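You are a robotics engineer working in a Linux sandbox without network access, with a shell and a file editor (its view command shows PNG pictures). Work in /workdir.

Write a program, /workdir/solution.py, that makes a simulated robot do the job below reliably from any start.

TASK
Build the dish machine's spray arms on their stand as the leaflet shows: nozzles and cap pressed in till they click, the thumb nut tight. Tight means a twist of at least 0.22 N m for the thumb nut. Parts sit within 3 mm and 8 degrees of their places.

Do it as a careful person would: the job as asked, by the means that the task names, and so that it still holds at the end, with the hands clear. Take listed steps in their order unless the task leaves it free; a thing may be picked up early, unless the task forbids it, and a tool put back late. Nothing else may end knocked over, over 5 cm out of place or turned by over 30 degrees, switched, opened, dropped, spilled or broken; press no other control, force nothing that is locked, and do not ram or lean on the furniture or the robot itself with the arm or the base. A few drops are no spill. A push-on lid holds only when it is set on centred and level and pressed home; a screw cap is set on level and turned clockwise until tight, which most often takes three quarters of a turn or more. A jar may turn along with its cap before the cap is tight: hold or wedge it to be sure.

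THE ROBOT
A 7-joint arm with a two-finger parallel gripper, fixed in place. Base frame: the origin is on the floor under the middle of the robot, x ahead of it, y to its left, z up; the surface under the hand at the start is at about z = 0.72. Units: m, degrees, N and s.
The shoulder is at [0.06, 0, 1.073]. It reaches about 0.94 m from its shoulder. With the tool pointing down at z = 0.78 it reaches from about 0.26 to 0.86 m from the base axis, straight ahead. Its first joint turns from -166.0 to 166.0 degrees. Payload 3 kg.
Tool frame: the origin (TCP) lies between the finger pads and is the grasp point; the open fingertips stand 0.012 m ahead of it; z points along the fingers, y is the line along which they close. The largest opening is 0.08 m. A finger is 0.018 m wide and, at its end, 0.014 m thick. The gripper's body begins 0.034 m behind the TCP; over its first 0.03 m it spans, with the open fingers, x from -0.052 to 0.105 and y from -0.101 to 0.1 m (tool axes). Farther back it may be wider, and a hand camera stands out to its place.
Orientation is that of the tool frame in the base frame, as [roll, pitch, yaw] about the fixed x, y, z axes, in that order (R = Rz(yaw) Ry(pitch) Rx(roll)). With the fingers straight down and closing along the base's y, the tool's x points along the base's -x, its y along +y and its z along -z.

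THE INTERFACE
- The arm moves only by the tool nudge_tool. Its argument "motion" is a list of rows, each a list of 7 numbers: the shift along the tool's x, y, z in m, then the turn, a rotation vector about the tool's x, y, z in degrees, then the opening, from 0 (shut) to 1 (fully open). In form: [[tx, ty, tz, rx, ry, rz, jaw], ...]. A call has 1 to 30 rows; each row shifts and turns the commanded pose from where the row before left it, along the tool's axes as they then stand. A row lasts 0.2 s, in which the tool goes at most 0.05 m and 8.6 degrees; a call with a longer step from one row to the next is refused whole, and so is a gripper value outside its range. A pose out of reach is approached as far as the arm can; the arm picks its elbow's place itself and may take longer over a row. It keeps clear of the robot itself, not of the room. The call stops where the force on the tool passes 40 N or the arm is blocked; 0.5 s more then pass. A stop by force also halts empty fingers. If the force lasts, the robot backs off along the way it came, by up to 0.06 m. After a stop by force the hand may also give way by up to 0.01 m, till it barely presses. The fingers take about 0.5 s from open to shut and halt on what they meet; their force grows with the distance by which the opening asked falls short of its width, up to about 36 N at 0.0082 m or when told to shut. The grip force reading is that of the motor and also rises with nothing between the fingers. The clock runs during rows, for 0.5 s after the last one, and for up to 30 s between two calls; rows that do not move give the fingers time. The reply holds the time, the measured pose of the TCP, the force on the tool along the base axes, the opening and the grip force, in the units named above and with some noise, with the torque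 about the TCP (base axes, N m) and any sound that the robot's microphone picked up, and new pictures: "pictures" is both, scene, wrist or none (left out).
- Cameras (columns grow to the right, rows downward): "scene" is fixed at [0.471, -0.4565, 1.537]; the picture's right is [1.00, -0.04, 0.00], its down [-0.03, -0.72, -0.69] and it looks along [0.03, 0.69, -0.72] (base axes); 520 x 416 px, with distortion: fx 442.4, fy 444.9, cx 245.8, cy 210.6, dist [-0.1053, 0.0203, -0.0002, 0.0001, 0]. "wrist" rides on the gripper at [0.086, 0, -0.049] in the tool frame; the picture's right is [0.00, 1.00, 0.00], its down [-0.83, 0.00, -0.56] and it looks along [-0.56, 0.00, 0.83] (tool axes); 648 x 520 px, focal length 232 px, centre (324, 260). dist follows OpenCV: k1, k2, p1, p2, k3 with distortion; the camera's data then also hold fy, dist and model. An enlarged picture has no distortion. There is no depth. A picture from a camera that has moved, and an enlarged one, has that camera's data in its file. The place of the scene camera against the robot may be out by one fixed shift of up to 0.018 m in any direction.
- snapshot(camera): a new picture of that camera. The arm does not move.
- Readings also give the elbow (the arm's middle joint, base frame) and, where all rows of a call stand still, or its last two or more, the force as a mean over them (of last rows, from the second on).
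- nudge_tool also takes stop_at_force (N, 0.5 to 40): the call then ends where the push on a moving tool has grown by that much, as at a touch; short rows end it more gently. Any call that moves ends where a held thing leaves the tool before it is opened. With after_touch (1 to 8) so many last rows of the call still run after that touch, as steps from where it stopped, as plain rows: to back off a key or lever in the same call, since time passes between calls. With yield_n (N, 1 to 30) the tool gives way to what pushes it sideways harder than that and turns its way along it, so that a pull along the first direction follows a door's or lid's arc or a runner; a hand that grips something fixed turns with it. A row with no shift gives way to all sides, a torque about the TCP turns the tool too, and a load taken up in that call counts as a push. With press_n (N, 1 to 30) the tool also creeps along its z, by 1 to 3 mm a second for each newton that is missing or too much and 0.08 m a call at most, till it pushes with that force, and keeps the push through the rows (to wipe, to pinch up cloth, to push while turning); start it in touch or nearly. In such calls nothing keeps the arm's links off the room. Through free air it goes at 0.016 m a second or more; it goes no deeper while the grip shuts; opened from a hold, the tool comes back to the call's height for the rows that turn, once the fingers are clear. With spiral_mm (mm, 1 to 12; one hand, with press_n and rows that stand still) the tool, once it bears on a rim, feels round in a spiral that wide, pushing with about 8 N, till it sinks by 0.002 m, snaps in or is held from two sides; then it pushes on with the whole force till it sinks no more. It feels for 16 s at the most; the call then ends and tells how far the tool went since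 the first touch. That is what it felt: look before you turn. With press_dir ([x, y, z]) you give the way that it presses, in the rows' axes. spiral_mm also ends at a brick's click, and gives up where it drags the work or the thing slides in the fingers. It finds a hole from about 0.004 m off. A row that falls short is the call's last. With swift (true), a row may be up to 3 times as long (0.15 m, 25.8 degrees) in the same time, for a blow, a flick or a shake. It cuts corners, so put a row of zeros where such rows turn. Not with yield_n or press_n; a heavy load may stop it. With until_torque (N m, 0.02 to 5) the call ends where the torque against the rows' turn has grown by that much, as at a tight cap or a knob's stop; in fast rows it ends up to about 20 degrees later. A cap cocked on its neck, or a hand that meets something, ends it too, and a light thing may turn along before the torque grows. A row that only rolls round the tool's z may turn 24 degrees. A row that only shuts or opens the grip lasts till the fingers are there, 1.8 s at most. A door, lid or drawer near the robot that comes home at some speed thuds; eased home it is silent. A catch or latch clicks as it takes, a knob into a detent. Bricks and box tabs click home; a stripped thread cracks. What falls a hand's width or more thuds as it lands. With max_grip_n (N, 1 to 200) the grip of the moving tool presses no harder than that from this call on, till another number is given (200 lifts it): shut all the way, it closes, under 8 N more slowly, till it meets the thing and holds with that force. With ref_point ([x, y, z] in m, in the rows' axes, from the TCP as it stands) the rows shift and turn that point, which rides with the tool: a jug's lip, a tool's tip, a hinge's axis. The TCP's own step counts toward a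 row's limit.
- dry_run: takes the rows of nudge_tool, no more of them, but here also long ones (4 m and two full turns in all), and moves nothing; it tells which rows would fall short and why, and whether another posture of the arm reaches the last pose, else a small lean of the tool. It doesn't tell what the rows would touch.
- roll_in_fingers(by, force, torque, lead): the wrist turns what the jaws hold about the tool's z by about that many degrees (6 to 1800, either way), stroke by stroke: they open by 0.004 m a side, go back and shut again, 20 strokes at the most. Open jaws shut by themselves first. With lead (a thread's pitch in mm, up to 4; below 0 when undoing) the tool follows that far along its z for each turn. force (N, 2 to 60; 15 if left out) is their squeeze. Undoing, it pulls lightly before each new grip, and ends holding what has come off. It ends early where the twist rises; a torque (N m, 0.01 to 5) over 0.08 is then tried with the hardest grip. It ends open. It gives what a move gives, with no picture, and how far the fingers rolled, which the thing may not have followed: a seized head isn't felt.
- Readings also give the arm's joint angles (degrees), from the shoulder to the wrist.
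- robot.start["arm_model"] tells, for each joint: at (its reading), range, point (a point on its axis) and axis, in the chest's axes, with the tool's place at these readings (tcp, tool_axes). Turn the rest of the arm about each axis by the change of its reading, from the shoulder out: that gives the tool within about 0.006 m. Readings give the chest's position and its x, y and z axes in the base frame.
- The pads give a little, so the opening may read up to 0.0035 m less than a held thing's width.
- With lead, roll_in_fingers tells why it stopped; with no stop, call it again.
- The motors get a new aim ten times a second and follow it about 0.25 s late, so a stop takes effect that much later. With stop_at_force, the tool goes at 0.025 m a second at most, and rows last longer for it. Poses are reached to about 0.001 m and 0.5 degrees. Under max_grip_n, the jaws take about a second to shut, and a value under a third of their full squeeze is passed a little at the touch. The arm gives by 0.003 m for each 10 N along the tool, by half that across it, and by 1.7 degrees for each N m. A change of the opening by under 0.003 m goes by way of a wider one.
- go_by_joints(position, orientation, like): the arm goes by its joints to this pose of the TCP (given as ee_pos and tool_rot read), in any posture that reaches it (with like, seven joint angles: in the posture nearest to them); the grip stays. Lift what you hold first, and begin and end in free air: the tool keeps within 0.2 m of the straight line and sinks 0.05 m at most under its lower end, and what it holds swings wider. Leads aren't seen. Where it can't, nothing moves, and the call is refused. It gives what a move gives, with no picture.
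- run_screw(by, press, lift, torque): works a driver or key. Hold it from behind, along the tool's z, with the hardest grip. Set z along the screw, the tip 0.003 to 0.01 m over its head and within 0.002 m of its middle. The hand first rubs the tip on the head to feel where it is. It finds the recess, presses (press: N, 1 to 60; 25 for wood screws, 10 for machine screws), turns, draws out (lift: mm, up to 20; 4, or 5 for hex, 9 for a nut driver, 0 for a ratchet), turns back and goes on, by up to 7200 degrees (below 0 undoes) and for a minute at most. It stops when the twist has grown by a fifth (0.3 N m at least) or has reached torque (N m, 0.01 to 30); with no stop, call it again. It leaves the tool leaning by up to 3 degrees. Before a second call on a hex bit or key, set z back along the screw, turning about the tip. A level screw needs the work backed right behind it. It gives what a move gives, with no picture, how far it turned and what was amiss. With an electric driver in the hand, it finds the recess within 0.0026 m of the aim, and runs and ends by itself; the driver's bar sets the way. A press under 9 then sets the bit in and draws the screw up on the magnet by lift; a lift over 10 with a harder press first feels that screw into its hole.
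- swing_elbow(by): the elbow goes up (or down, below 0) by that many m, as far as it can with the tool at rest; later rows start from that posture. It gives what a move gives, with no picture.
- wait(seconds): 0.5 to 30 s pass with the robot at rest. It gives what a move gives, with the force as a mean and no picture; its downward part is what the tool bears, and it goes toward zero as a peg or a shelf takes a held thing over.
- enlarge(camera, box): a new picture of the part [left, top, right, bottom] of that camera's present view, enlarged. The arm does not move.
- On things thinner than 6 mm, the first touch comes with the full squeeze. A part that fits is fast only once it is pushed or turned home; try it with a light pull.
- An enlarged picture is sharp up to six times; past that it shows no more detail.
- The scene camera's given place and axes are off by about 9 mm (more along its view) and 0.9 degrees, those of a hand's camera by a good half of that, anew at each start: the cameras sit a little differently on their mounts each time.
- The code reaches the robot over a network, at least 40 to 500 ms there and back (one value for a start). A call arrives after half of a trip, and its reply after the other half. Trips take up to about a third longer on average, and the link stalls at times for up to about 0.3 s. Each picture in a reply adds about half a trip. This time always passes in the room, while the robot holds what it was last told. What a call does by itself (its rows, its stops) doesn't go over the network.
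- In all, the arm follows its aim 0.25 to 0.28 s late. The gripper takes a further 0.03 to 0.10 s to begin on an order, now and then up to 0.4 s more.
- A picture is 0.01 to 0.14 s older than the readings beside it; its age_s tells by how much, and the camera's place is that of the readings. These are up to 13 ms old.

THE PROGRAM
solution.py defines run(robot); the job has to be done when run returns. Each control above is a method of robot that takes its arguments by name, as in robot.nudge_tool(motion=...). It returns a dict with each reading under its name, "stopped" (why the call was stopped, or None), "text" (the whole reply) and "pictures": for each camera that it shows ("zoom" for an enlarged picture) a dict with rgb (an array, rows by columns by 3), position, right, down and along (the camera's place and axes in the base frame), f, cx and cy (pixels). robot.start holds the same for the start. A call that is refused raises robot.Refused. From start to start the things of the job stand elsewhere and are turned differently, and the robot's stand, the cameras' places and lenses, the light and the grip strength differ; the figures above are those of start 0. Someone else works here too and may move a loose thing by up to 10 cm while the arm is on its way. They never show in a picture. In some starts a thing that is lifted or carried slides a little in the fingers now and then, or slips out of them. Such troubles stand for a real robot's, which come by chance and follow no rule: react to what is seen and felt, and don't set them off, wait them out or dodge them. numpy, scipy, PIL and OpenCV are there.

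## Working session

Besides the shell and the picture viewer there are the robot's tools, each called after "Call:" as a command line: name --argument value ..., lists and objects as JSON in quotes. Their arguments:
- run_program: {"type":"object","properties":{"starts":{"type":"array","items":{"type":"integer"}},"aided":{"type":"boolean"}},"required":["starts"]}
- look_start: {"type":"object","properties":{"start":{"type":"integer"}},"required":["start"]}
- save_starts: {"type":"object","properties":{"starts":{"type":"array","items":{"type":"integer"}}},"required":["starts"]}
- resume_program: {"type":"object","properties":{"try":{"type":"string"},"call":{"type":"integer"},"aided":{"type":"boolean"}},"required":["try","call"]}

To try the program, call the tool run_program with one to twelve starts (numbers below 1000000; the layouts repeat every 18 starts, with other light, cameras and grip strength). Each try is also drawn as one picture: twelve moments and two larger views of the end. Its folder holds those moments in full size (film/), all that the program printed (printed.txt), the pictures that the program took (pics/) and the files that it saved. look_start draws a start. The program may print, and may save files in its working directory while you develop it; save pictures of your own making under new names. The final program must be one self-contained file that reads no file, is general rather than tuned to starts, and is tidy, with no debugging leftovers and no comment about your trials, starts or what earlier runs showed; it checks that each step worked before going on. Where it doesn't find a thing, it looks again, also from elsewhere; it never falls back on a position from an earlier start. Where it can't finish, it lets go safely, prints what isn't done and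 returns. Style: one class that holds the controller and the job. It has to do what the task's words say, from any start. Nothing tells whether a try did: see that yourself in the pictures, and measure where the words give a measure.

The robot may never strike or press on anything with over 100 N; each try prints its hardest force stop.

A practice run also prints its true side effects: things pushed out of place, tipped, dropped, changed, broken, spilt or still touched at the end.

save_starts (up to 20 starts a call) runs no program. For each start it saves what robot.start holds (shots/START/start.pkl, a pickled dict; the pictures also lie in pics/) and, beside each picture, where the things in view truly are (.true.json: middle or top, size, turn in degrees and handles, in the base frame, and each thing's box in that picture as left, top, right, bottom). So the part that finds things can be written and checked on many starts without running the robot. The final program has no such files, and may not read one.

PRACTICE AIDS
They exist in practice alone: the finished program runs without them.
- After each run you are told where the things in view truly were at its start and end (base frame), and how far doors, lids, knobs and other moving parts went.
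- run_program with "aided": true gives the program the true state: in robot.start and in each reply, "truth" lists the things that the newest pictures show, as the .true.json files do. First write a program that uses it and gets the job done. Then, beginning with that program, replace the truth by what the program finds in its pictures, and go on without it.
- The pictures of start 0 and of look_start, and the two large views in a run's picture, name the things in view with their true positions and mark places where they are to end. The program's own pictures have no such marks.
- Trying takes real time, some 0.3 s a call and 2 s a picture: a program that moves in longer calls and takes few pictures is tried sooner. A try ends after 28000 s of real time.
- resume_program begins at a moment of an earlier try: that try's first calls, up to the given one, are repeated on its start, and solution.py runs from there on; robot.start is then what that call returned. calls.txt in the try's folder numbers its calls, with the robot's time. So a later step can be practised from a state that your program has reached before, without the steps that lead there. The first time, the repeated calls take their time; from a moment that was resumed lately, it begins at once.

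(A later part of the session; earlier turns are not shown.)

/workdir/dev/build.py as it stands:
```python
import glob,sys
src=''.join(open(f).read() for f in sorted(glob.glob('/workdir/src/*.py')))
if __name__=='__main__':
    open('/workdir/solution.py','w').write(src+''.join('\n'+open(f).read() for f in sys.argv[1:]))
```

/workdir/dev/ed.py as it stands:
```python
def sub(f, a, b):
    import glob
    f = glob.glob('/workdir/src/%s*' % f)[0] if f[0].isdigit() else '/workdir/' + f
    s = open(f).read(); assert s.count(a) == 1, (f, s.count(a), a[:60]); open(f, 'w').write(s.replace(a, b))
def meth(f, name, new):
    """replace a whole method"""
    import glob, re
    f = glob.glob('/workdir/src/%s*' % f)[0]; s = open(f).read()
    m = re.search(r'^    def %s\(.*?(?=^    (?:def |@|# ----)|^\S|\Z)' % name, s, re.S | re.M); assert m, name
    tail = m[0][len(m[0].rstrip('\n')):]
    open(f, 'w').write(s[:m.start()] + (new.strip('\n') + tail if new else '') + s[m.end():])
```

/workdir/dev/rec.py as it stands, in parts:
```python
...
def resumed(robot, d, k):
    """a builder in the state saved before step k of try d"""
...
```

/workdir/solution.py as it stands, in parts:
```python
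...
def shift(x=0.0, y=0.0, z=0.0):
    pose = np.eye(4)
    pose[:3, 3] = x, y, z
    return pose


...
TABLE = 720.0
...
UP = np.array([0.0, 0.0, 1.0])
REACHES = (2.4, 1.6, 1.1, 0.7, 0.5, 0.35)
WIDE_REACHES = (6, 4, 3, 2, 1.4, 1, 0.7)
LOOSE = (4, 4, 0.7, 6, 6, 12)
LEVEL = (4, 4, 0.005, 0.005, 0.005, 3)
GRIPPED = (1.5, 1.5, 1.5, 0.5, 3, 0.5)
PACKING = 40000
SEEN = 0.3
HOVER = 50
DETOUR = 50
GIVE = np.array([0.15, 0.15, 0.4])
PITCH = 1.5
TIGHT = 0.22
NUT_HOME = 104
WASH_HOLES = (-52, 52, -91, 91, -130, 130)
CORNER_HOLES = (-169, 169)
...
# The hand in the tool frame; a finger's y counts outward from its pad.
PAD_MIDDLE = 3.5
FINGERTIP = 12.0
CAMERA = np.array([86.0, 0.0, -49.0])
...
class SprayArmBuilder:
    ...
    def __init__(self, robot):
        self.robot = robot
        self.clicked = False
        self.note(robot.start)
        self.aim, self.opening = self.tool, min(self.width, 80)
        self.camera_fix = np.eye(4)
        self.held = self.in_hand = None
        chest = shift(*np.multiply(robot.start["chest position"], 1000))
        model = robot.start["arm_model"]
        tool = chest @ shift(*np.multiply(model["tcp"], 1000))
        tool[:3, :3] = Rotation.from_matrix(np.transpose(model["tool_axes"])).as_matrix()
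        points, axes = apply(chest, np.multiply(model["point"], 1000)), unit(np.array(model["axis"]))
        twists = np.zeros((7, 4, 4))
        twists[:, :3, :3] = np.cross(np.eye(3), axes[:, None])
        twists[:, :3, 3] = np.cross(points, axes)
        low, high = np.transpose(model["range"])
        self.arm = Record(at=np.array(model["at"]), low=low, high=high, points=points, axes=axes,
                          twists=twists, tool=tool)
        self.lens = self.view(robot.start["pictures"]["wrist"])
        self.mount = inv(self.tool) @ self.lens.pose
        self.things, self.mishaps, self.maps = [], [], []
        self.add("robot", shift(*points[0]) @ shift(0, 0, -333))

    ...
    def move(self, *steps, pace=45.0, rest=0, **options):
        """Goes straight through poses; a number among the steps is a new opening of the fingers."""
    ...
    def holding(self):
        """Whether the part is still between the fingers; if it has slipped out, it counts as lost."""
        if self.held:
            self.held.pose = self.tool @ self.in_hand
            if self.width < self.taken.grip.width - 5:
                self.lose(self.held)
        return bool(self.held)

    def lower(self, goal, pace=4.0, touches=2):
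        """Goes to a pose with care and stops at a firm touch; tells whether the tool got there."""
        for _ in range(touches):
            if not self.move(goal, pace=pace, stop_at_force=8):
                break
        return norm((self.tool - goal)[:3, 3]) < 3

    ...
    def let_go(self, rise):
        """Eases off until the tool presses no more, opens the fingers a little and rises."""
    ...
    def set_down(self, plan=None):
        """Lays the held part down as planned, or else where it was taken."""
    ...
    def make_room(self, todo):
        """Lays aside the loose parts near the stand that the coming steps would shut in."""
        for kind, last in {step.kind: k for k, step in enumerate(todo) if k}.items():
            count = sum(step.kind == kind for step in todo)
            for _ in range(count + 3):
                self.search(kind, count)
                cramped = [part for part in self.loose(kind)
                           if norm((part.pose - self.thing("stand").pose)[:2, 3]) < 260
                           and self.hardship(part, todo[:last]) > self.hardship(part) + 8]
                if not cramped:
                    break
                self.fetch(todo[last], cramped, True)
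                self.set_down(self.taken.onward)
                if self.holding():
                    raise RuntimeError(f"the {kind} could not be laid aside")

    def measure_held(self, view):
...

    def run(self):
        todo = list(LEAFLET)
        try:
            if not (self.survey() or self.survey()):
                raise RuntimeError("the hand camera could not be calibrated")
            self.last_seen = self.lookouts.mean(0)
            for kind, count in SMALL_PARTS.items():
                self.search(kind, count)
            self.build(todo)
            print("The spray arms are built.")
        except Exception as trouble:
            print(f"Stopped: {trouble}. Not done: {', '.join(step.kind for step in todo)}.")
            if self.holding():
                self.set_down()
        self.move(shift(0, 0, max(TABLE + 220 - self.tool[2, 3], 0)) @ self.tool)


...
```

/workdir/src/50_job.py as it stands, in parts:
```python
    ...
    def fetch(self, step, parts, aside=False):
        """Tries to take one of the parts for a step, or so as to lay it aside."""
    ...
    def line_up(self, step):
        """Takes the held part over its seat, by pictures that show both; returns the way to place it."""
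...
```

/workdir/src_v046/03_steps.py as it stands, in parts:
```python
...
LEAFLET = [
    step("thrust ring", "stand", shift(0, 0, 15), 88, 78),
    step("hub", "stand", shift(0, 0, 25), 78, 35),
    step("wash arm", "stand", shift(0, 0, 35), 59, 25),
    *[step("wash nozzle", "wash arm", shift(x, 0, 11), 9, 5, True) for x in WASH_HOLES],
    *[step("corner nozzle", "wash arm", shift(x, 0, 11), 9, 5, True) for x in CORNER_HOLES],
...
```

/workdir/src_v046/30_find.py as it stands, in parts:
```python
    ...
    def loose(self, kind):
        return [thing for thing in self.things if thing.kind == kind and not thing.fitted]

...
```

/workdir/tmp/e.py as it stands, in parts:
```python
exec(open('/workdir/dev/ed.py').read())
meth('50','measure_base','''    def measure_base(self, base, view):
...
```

View /workdir/tmp/end046.png

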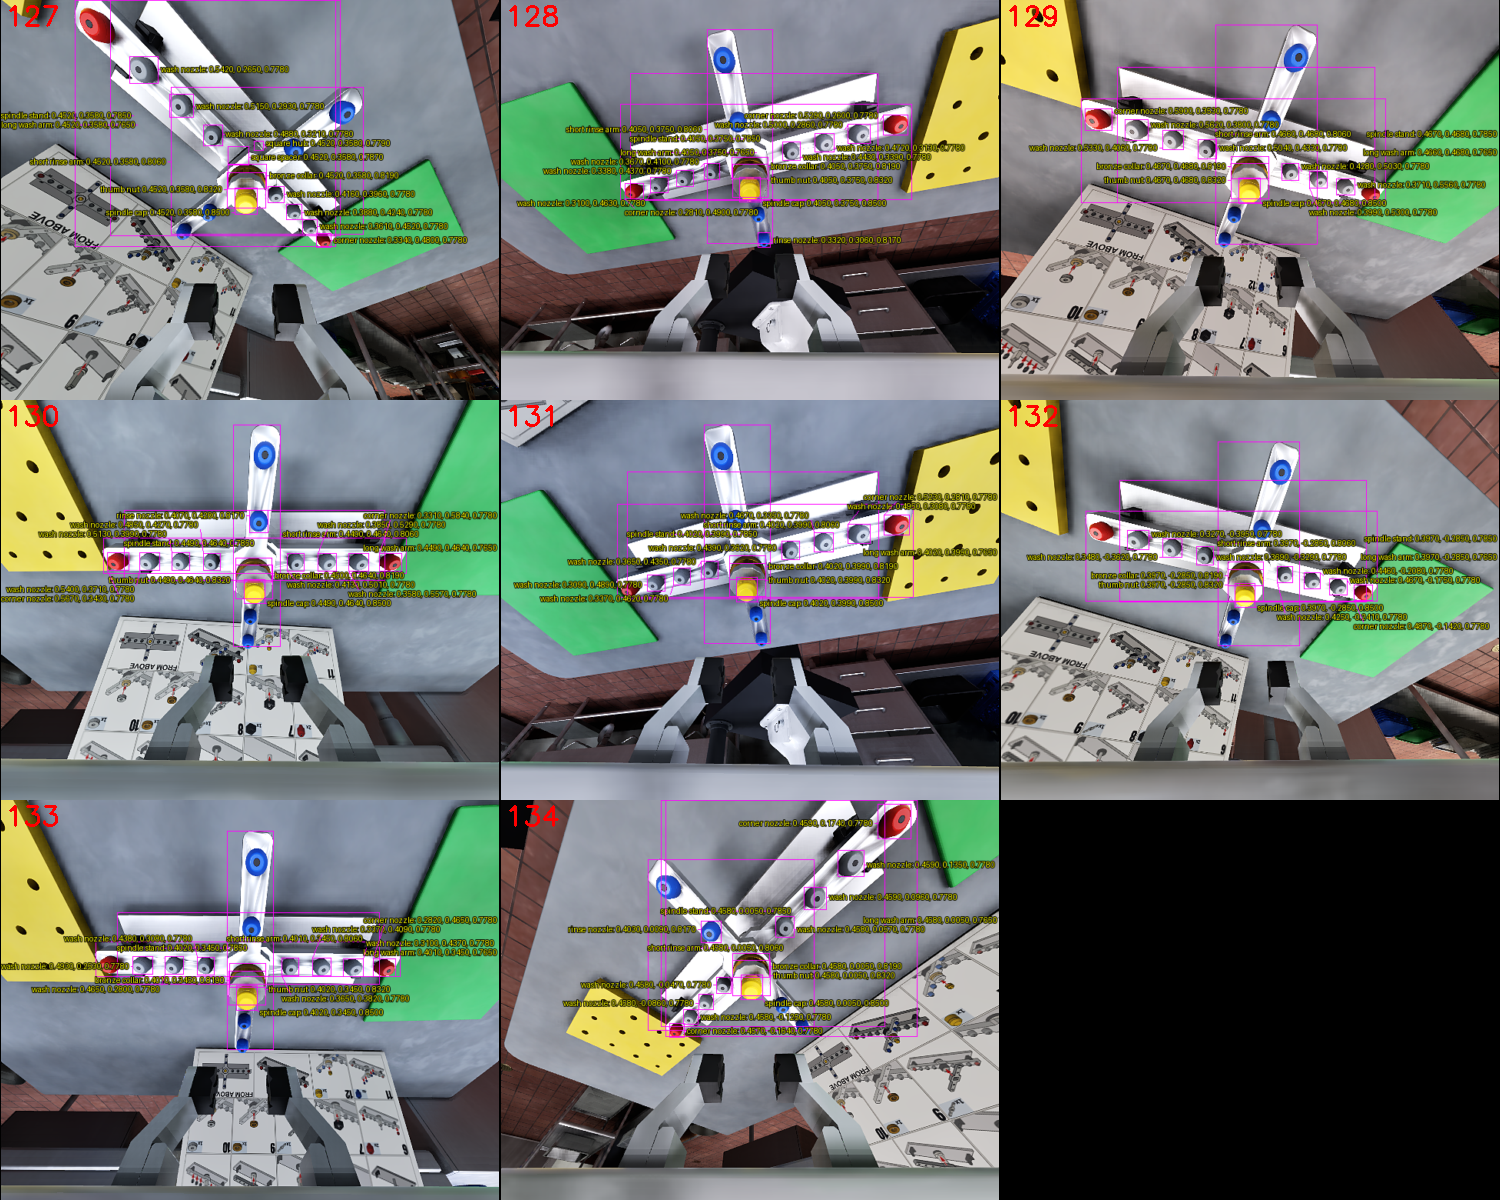

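View /workdir/tmp/end047.png

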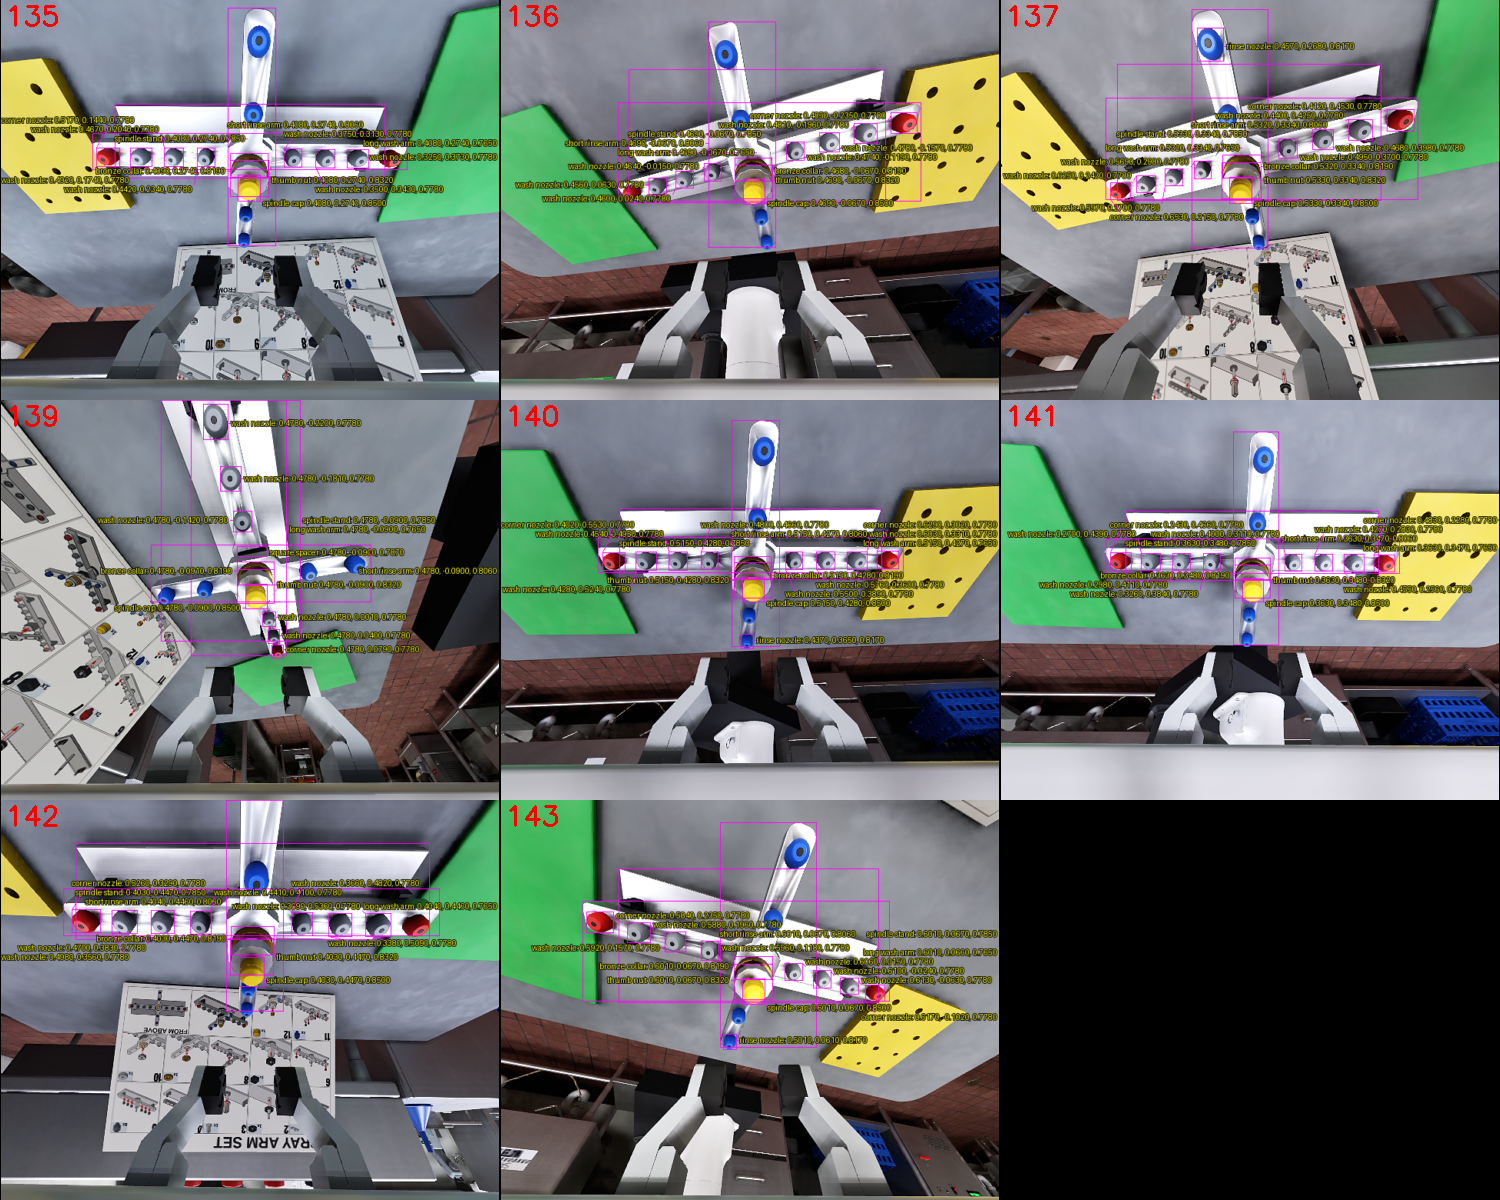

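```bash
cd /workdir && python3 - <<'E'
import glob,cv2,numpy as np,os
def tile(f,t):
    im=cv2.resize(cv2.imread(f),(324,260),interpolation=cv2.INTER_AREA); cv2.putText(im,t+' '+os.path.basename(f)[:9],(3,16),0,0.5,(0,0,255),2); return im
rows=[]
for d in ('046_start132','047_start136'):
    P=sorted(glob.glob(f'runs/{d}/pics/*.png')); W=[i for i,p in enumerate(P) if 'wrist' in p][6:]
    print(d,[os.path.basename(P[i]) for i in W])
    for i in W[::2]:
        if i-3 in W: continue
        rows.append(np.hstack([tile(P[j],d[-3:]) for j in (i-3,i-2,i-1,i,i+(12 if i+6 in W else 6))]))
cv2.imwrite('tmp/srch.png',np.vstack(rows))
ims=[cv2.imread(sorted(glob.glob(f'runs/047_start{s}/film/*.png'))[k]) for s,k in ((139,8),(139,-1),(142,-1))]
print(ims[0].shape); cv2.imwrite('tmp/two.png',np.hstack(ims))
E
```

```text
046_start132 ['056_wrist.png', '062_wrist.png', '292_wrist.png', '297_wrist.png', '398_wrist.png', '403_wrist.png', '437_wrist.png', '442_wrist.png']
047_start136 ['230_wrist.png', '235_wrist.png', '242_wrist.png', '247_wrist.png']
(400, 640, 3)
```

View /workdir/tmp/srch.png

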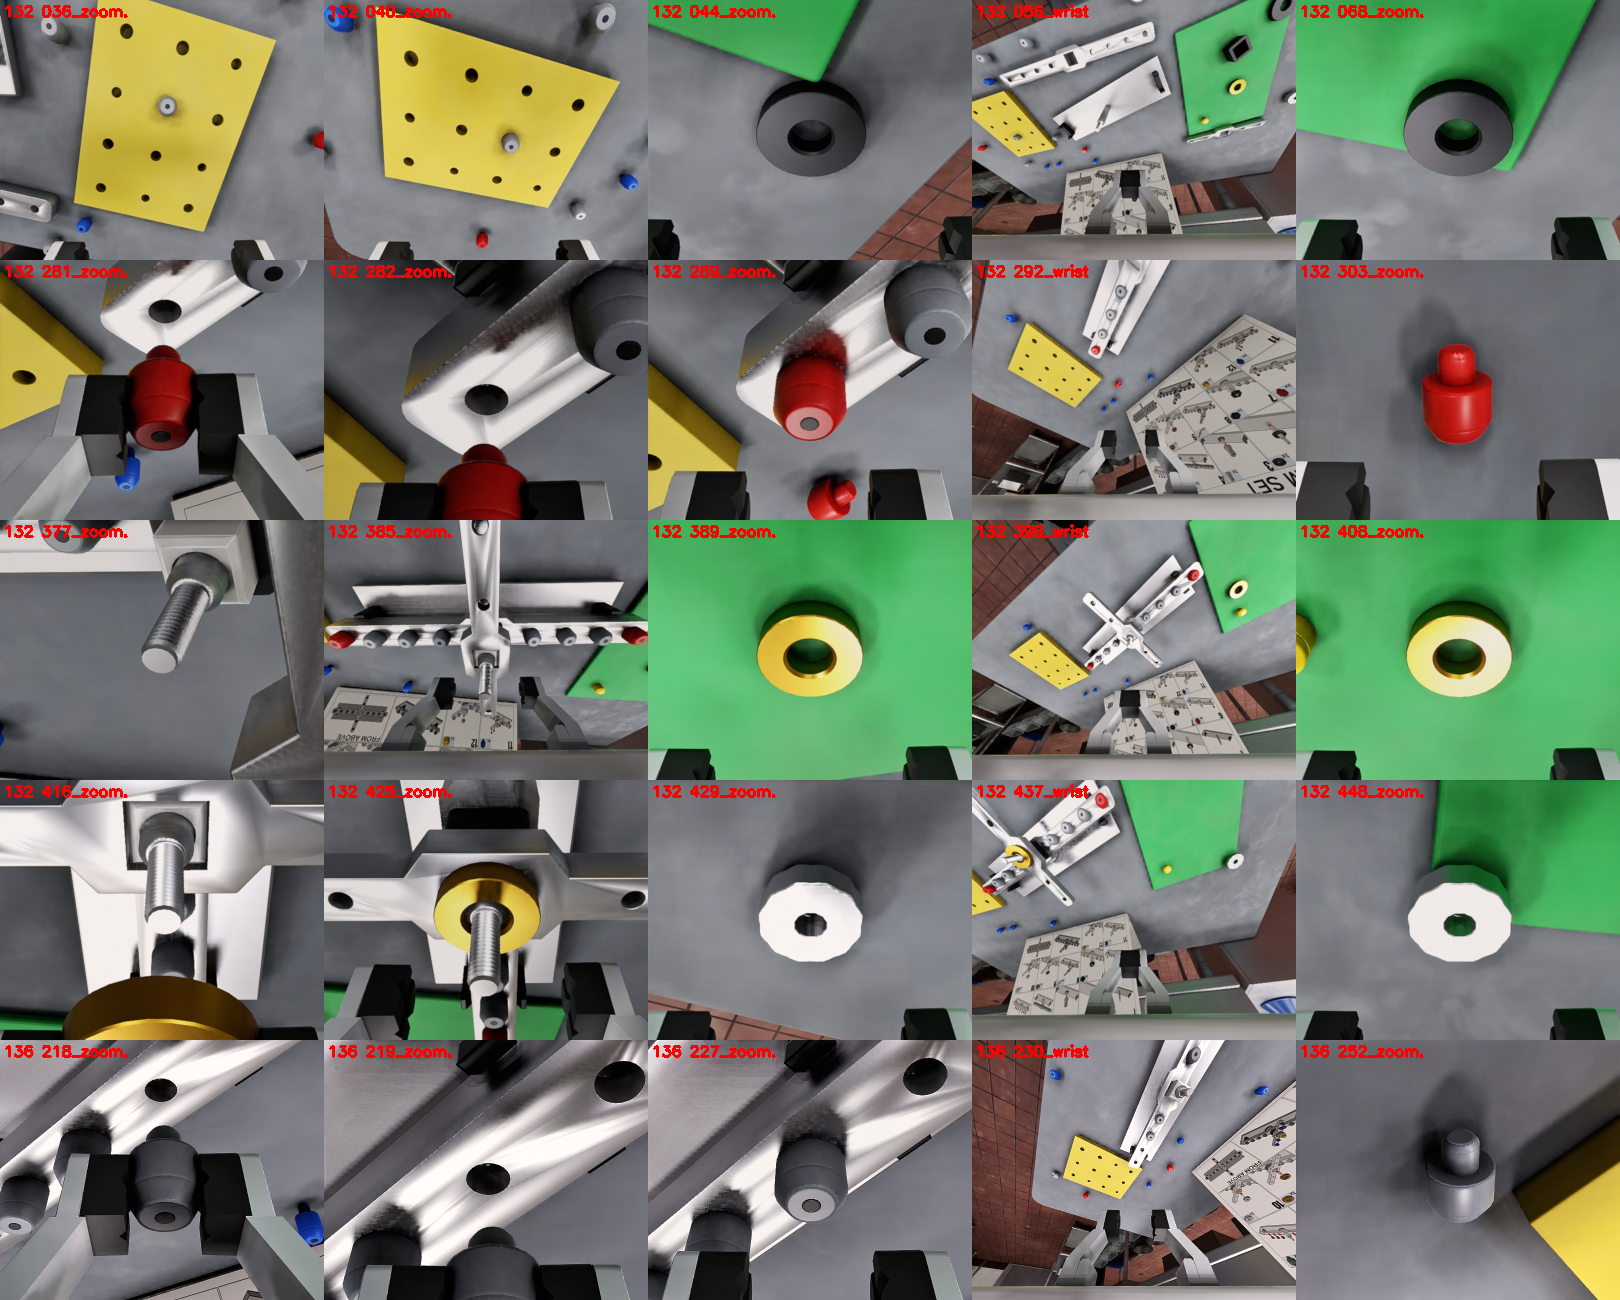

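View /workdir/tmp/two.png

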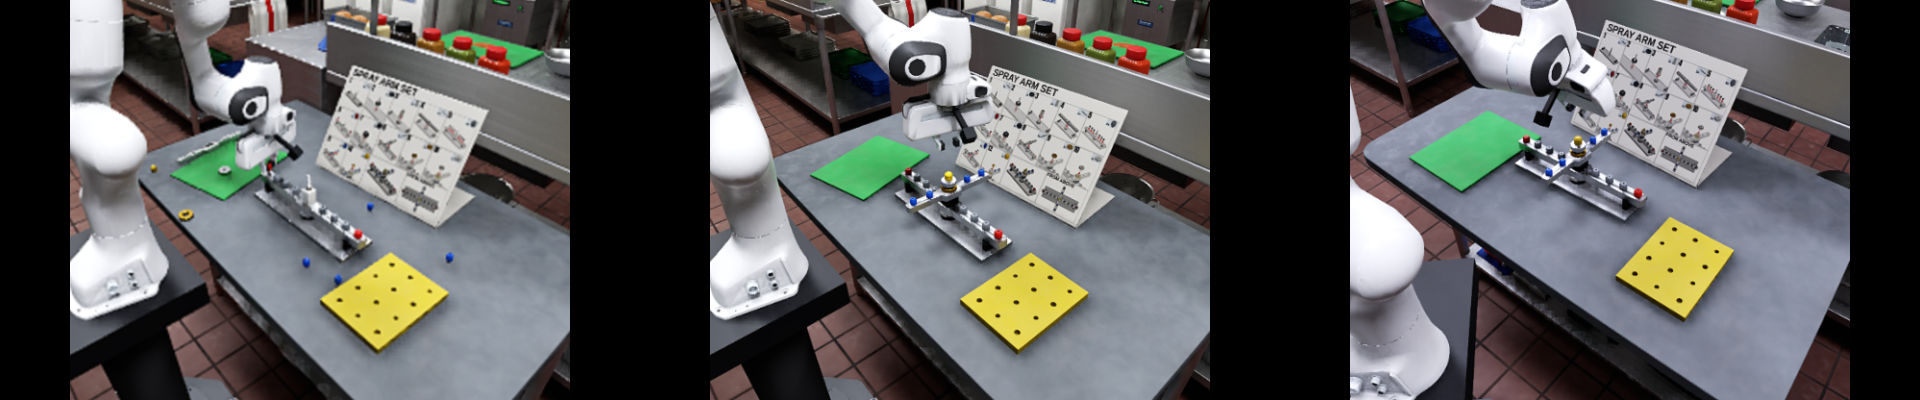

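```bash
cd /workdir && python3 - <<'E'
import glob,cv2,numpy as np,os,json,re,ast
def tile(f,t,s=(216,173)):
    im=cv2.resize(cv2.imread(f),s,interpolation=cv2.INTER_AREA); cv2.putText(im,t+' '+os.path.basename(f)[:3],(3,16),0,0.5,(0,0,255),2); return im
def spot(f,z=0.732):
    j=json.load(open(f[:-3]+'json')); r=np.array(j['along'])+np.array(j['right'])*(324-j['cx'])/j['f']+np.array(j['down'])*(260-j['cy'])/j['f']; p=np.array(j['position']); return ((p+r*(z-p[2])/r[2])[:2]*1000).round()
for d,ns in (('046_start132',(44,68,303,389,408,429,448)),('047_start136',(252,))):
    print(d,[(n,spot(f'runs/{d}/pics/{n:03d}_zoom.png').tolist()) for n in ns])
P=[p for p in sorted(glob.glob('runs/047_start136/pics/*.png')) if 105<int(os.path.basename(p)[:3])<229][-28:]
Q=[p for p in sorted(glob.glob('runs/047_start139/pics/*.png')) if 300<int(os.path.basename(p)[:3])<345][-7:]
T=[tile(p,'136') for p in P]; T+=[0*T[0]]*(-len(T)%7); T+=[tile(p,'139') for p in Q]
cv2.imwrite('tmp/s136.png',np.vstack([np.hstack(T[i:i+7]) for i in range(0,len(T),7)]))
src=open('solution.py').read(); tree=ast.parse(src)
names={n.name for n in ast.walk(tree) if isinstance(n,ast.FunctionDef)}|{t.id for n in tree.body if isinstance(n,ast.Assign) for t in ast.walk(n.targets[0]) if isinstance(t,ast.Name)}|{(a.asname or a.name) for n in tree.body if isinstance(n,(ast.Import,ast.ImportFrom)) for a in n.names}
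print('unused:',[n for n in names if len(re.findall(r'\b%s\b'%n,src))<2]); print(re.findall(r'open\(|truth|pickle|imwrite',src))
E
cmp solution.py runs/047_start143/solution.py && echo same
```

```text
046_start132 [(44, [610.0, 122.0]), (68, [612.0, 69.0]), (303, [339.0, -544.0]), (389, [672.0, -70.0]), (408, [631.0, -137.0]), (429, [835.0, -10.0]), (448, [810.0, -79.0])]
047_start136 [(252, [291.0, -429.0])]
unused: ['__init__', 'PAD_MIDDLE']
[]
same
```

View /workdir/tmp/s136.png

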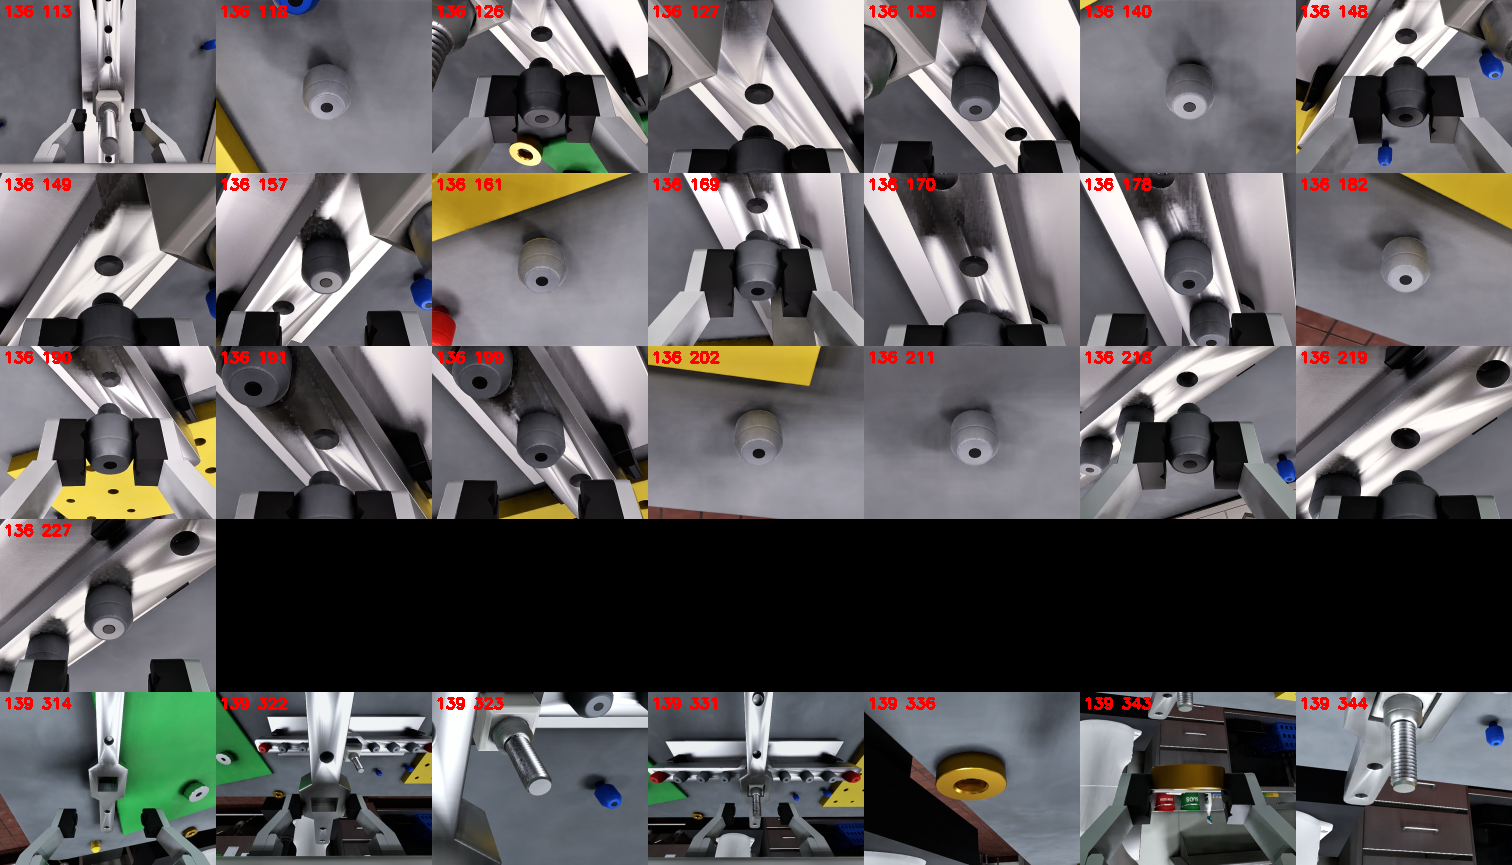

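```bash
cd /workdir && python3 - <<'E'
exec(open('dev/ed.py').read())
sub('02','PAD_MIDDLE = 3.5\n','')
sub('01','''REACHES = (2.4, 1.6, 1.1, 0.7, 0.5, 0.35)
WIDE_REACHES = (6, 4, 3, 2, 1.4, 1, 0.7)
LOOSE = (4, 4, 0.7, 6, 6, 12)
LEVEL = (4, 4, 0.005, 0.005, 0.005, 3)
GRIPPED = (1.5, 1.5, 1.5, 0.5, 3, 0.5)
PACKING = 40000
SEEN = 0.3
HOVER = 50
DETOUR = 50
GIVE = np.array([0.15, 0.15, 0.4])
PITCH = 1.5
TIGHT = 0.22
NUT_HOME = 104
''','''REACHES = (2.4, 1.6, 1.1, 0.7, 0.5, 0.35)  # how far a fit looks for edges, round by round
WIDE_REACHES = (6, 4, 3, 2, 1.4, 1, 0.7)
LOOSE = (4, 4, 0.7, 6, 6, 12)  # how far a fit may shift and turn a thing
LEVEL = (4, 4, 0.005, 0.005, 0.005, 3)
GRIPPED = (1.5, 1.5, 1.5, 0.5, 3, 0.5)
PACKING = 40000  # scale of an edge tensor held as integers
SEEN = 0.3  # least score of a thing that shows in a picture
HOVER = 50  # distance from which the hand looks at a part before taking it
DETOUR = 50  # cost of a plan that needs one more change of grip
GIVE = np.array([0.15, 0.15, 0.4])  # mm that the arm gives for each N
PITCH = 1.5  # of the spindle's thread
TIGHT = 0.22  # N m
NUT_HOME = 104  # height of the tight nut on the stand
''')
sub('10','''        self.held = self.in_hand = None
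''','''        self.held = self.in_hand = self.taken = None
        self.lookouts = self.last_seen = None
''')
sub('50','''            if self.holding():
                self.set_down()
        self.move(''','''            self.empty_hand()
        self.move(''')
sub('50','''    def run(self):
''','''    def empty_hand(self):
        """Lays a held part back where it was taken, or else gently on what is below it."""
        self.set_down()
        if self.holding():
            self.lower(shift(0, 0, TABLE - self.tool[2, 3]) @ self.tool, touches=1)
            self.let_go(40)

    def run(self):
''')
E
python3 dev/build.py; awk 'length>120' solution.py; python3 -c "import solution; print('ok')"; rm -rf __pycache__; diff tmp/solution_v046.py solution.py | grep -c '^[<>]'; tail -28 solution.py
```

```text
ok
34
                self.tighten()
            del todo[0]

    def empty_hand(self):
        """Lays a held part back where it was taken, or else gently on what is below it."""
        self.set_down()
        if self.holding():
            self.lower(shift(0, 0, TABLE - self.tool[2, 3]) @ self.tool, touches=1)
            self.let_go(40)

    def run(self):
        todo = list(LEAFLET)
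        try:
            if not (self.survey() or self.survey()):
                raise RuntimeError("the hand camera could not be calibrated")
            self.last_seen = self.lookouts.mean(0)
            for kind, count in SMALL_PARTS.items():
                self.search(kind, count)
            self.build(todo)
            print("The spray arms are built.")
        except Exception as trouble:
            print(f"Stopped: {trouble}. Not done: {', '.join(step.kind for step in todo)}.")
            self.empty_hand()
        self.move(shift(0, 0, max(TABLE + 220 - self.tool[2, 3], 0)) @ self.tool)


def run(robot):
    SprayArmBuilder(robot).run()
```

```bash
cd /workdir && grep -B2 "STEP 0" runs/042_start114/trace.txt | cut -c1-100; grep -E "^[0-9]+ " runs/042_start114/trace.txt | sed -n 30,42p | cut -c1-60; cat > dev/x11.py <<'E'
def run(robot):
    b = resumed(robot, '042_start114', 0); b.aim = b.tool; st = LEAFLET[0]
    b.empty_hand(); print('empty ok')
    b.fetch(st, b.loose(st.kind)); b.line_up(st); b.empty_hand(); print('laid back', b.held, b.tool[:3, 3], b.width)
    b.fetch(st, b.loose(st.kind)); b.move(shift(0, 0, 120) @ b.aim); b.travel = lambda *a: False
    b.empty_hand(); print('lowered', b.held, b.tool[:3, 3], b.width)
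E
python3 dev/build.py dev/rec.py dev/x11.py
```

```text
   # add wash nozzle 0.60 [ 212.  -667.9  732. ] tilt 0
   # add hub 0.56 [353.6 -44.8 754.5] tilt 0
   # STEP 0 thrust ring call 33
30 49/6 None enlar look<survey
31 51/6 33.3 go_by travel<look p[ 155.6 -519.2 873. ] r[180.
32 51/6 34.6 nudge travel<look p[ 155.5 -519.2 873. ] r[180.
33 52/6 None enlar look<survey
34 225/51 68.3 go_by travel<approach p[606.8 126. 808.2] r[-
35 226/51 69.8 nudge travel<approach p[605.5 124.9 783.2] r[
36 227/52 None enlar approach<fetch
37 258/61 81.2 nudge fetch p[606.1 126. 760.1] r[179.9 0.1 1
38 259/61 83.2 nudge lower<fetch p[606.7 124.8 733.3] r[-180
39 261/61 84.8 nudge fetch p[606.7 124.7 733.3] r[-180. 0.1 
40 262/61 86.0 nudge fetch p[608. 126. 758.1] r[179.9 0.1 12
41 264/62 87.2 nudge travel<line_up p[609.1 126. 782.5] r[-1
42 266/62 89.7 go_by travel<line_up p[ 398.7 -286.5 897.5] r
```

Call:
resume_program --try "042_start114" --call 32

```text
start 114: the program ran to its end; ended at 120 s after 32 calls; force stops 0; side effects: none; picture: runs/048_start114/film.png
truly, at the start (base frame, m): spindle stand middle [0.398, -0.285, 0.785], turned -122.0 degrees; thrust ring middle [0.606, 0.126, 0.725], turned 149.0 degrees; square hub middle [0.353, -0.045, 0.755], turned 163.0 degrees; long wash arm middle [0.282, -0.217, 0.73], turned -135.0 degrees; square spacer middle [0.588, -0.022, 0.74], turned 166.0 degrees; short rinse arm middle [0.758, -0.181, 0.733], turned 49.0 degrees; bronze collar middle [0.666, -0.07, 0.733], turned -147.0 degrees; thumb nut middle [0.831, -0.009, 0.728], turned -174.0 degrees; spindle cap middle [0.67, -0.18, 0.736], turned -151.0 degrees; wash nozzle middle [0.18, -0.525, 0.739], turned 161.0 degrees; wash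 nozzle middle [-0.016, -0.43, 0.732], turned -73.0 degrees; wash nozzle middle [0.212, -0.667, 0.732], turned 41.0 degrees; wash nozzle middle [0.191, -0.235, 0.732], turned -44.0 degrees; wash nozzle middle [0.108, -0.313, 0.732], turned -42.0 degrees; wash nozzle middle [0.287, -0.471, 0.732], turned 51.0 degrees; corner nozzle middle [0.388, -0.481, 0.732], turned -146.0 degrees
truly, at the end (base frame, m): spindle stand middle [0.398, -0.285, 0.785], turned -122.0 degrees; thrust ring middle [0.609, 0.13, 0.725], turned 149.0 degrees; square hub middle [0.353, -0.045, 0.755], turned 163.0 degrees; long wash arm middle [0.282, -0.217, 0.73], turned -135.0 degrees; square spacer middle [0.588, -0.022, 0.74], turned 166.0 degrees; short rinse arm middle [0.758, -0.181, 0.733], turned 49.0 degrees; bronze collar middle [0.666, -0.07, 0.733], turned -147.0 degrees; thumb nut middle [0.831, -0.009, 0.728], turned -174.0 degrees; spindle cap middle [0.67, -0.18, 0.736], turned -151.0 degrees; wash nozzle middle [0.18, -0.525, 0.739], turned 161.0 degrees; wash nozzle middle [-0.016, -0.43, 0.732], turned -73.0 degrees; wash nozzle middle [0.212, -0.667, 0.732], turned 41.0 degrees; wash nozzle middle [0.191, -0.235, 0.732], turned -44.0 degrees; wash nozzle middle [0.108, -0.313, 0.732], turned -42.0 degrees; wash nozzle middle [0.287, -0.471, 0.732], turned 51.0 degrees; corner nozzle middle [0.388, -0.481, 0.732], turned -146.0 degrees
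empty ok
laid back None [608.4 126.1 774.5] 51.5
lowered None [609.6 129.4 773.2] 51.7
```

```bash
cd /workdir && python3 dev/build.py && cp solution.py tmp/solution_v049.py && cp -r src src_v049 && tail -3 solution.py && grep -c "" solution.py && grep -nE "Dbg|Rec\b|pickle|truth" solution.py
```

```text
def run(robot):
    SprayArmBuilder(robot).run()
1732
```

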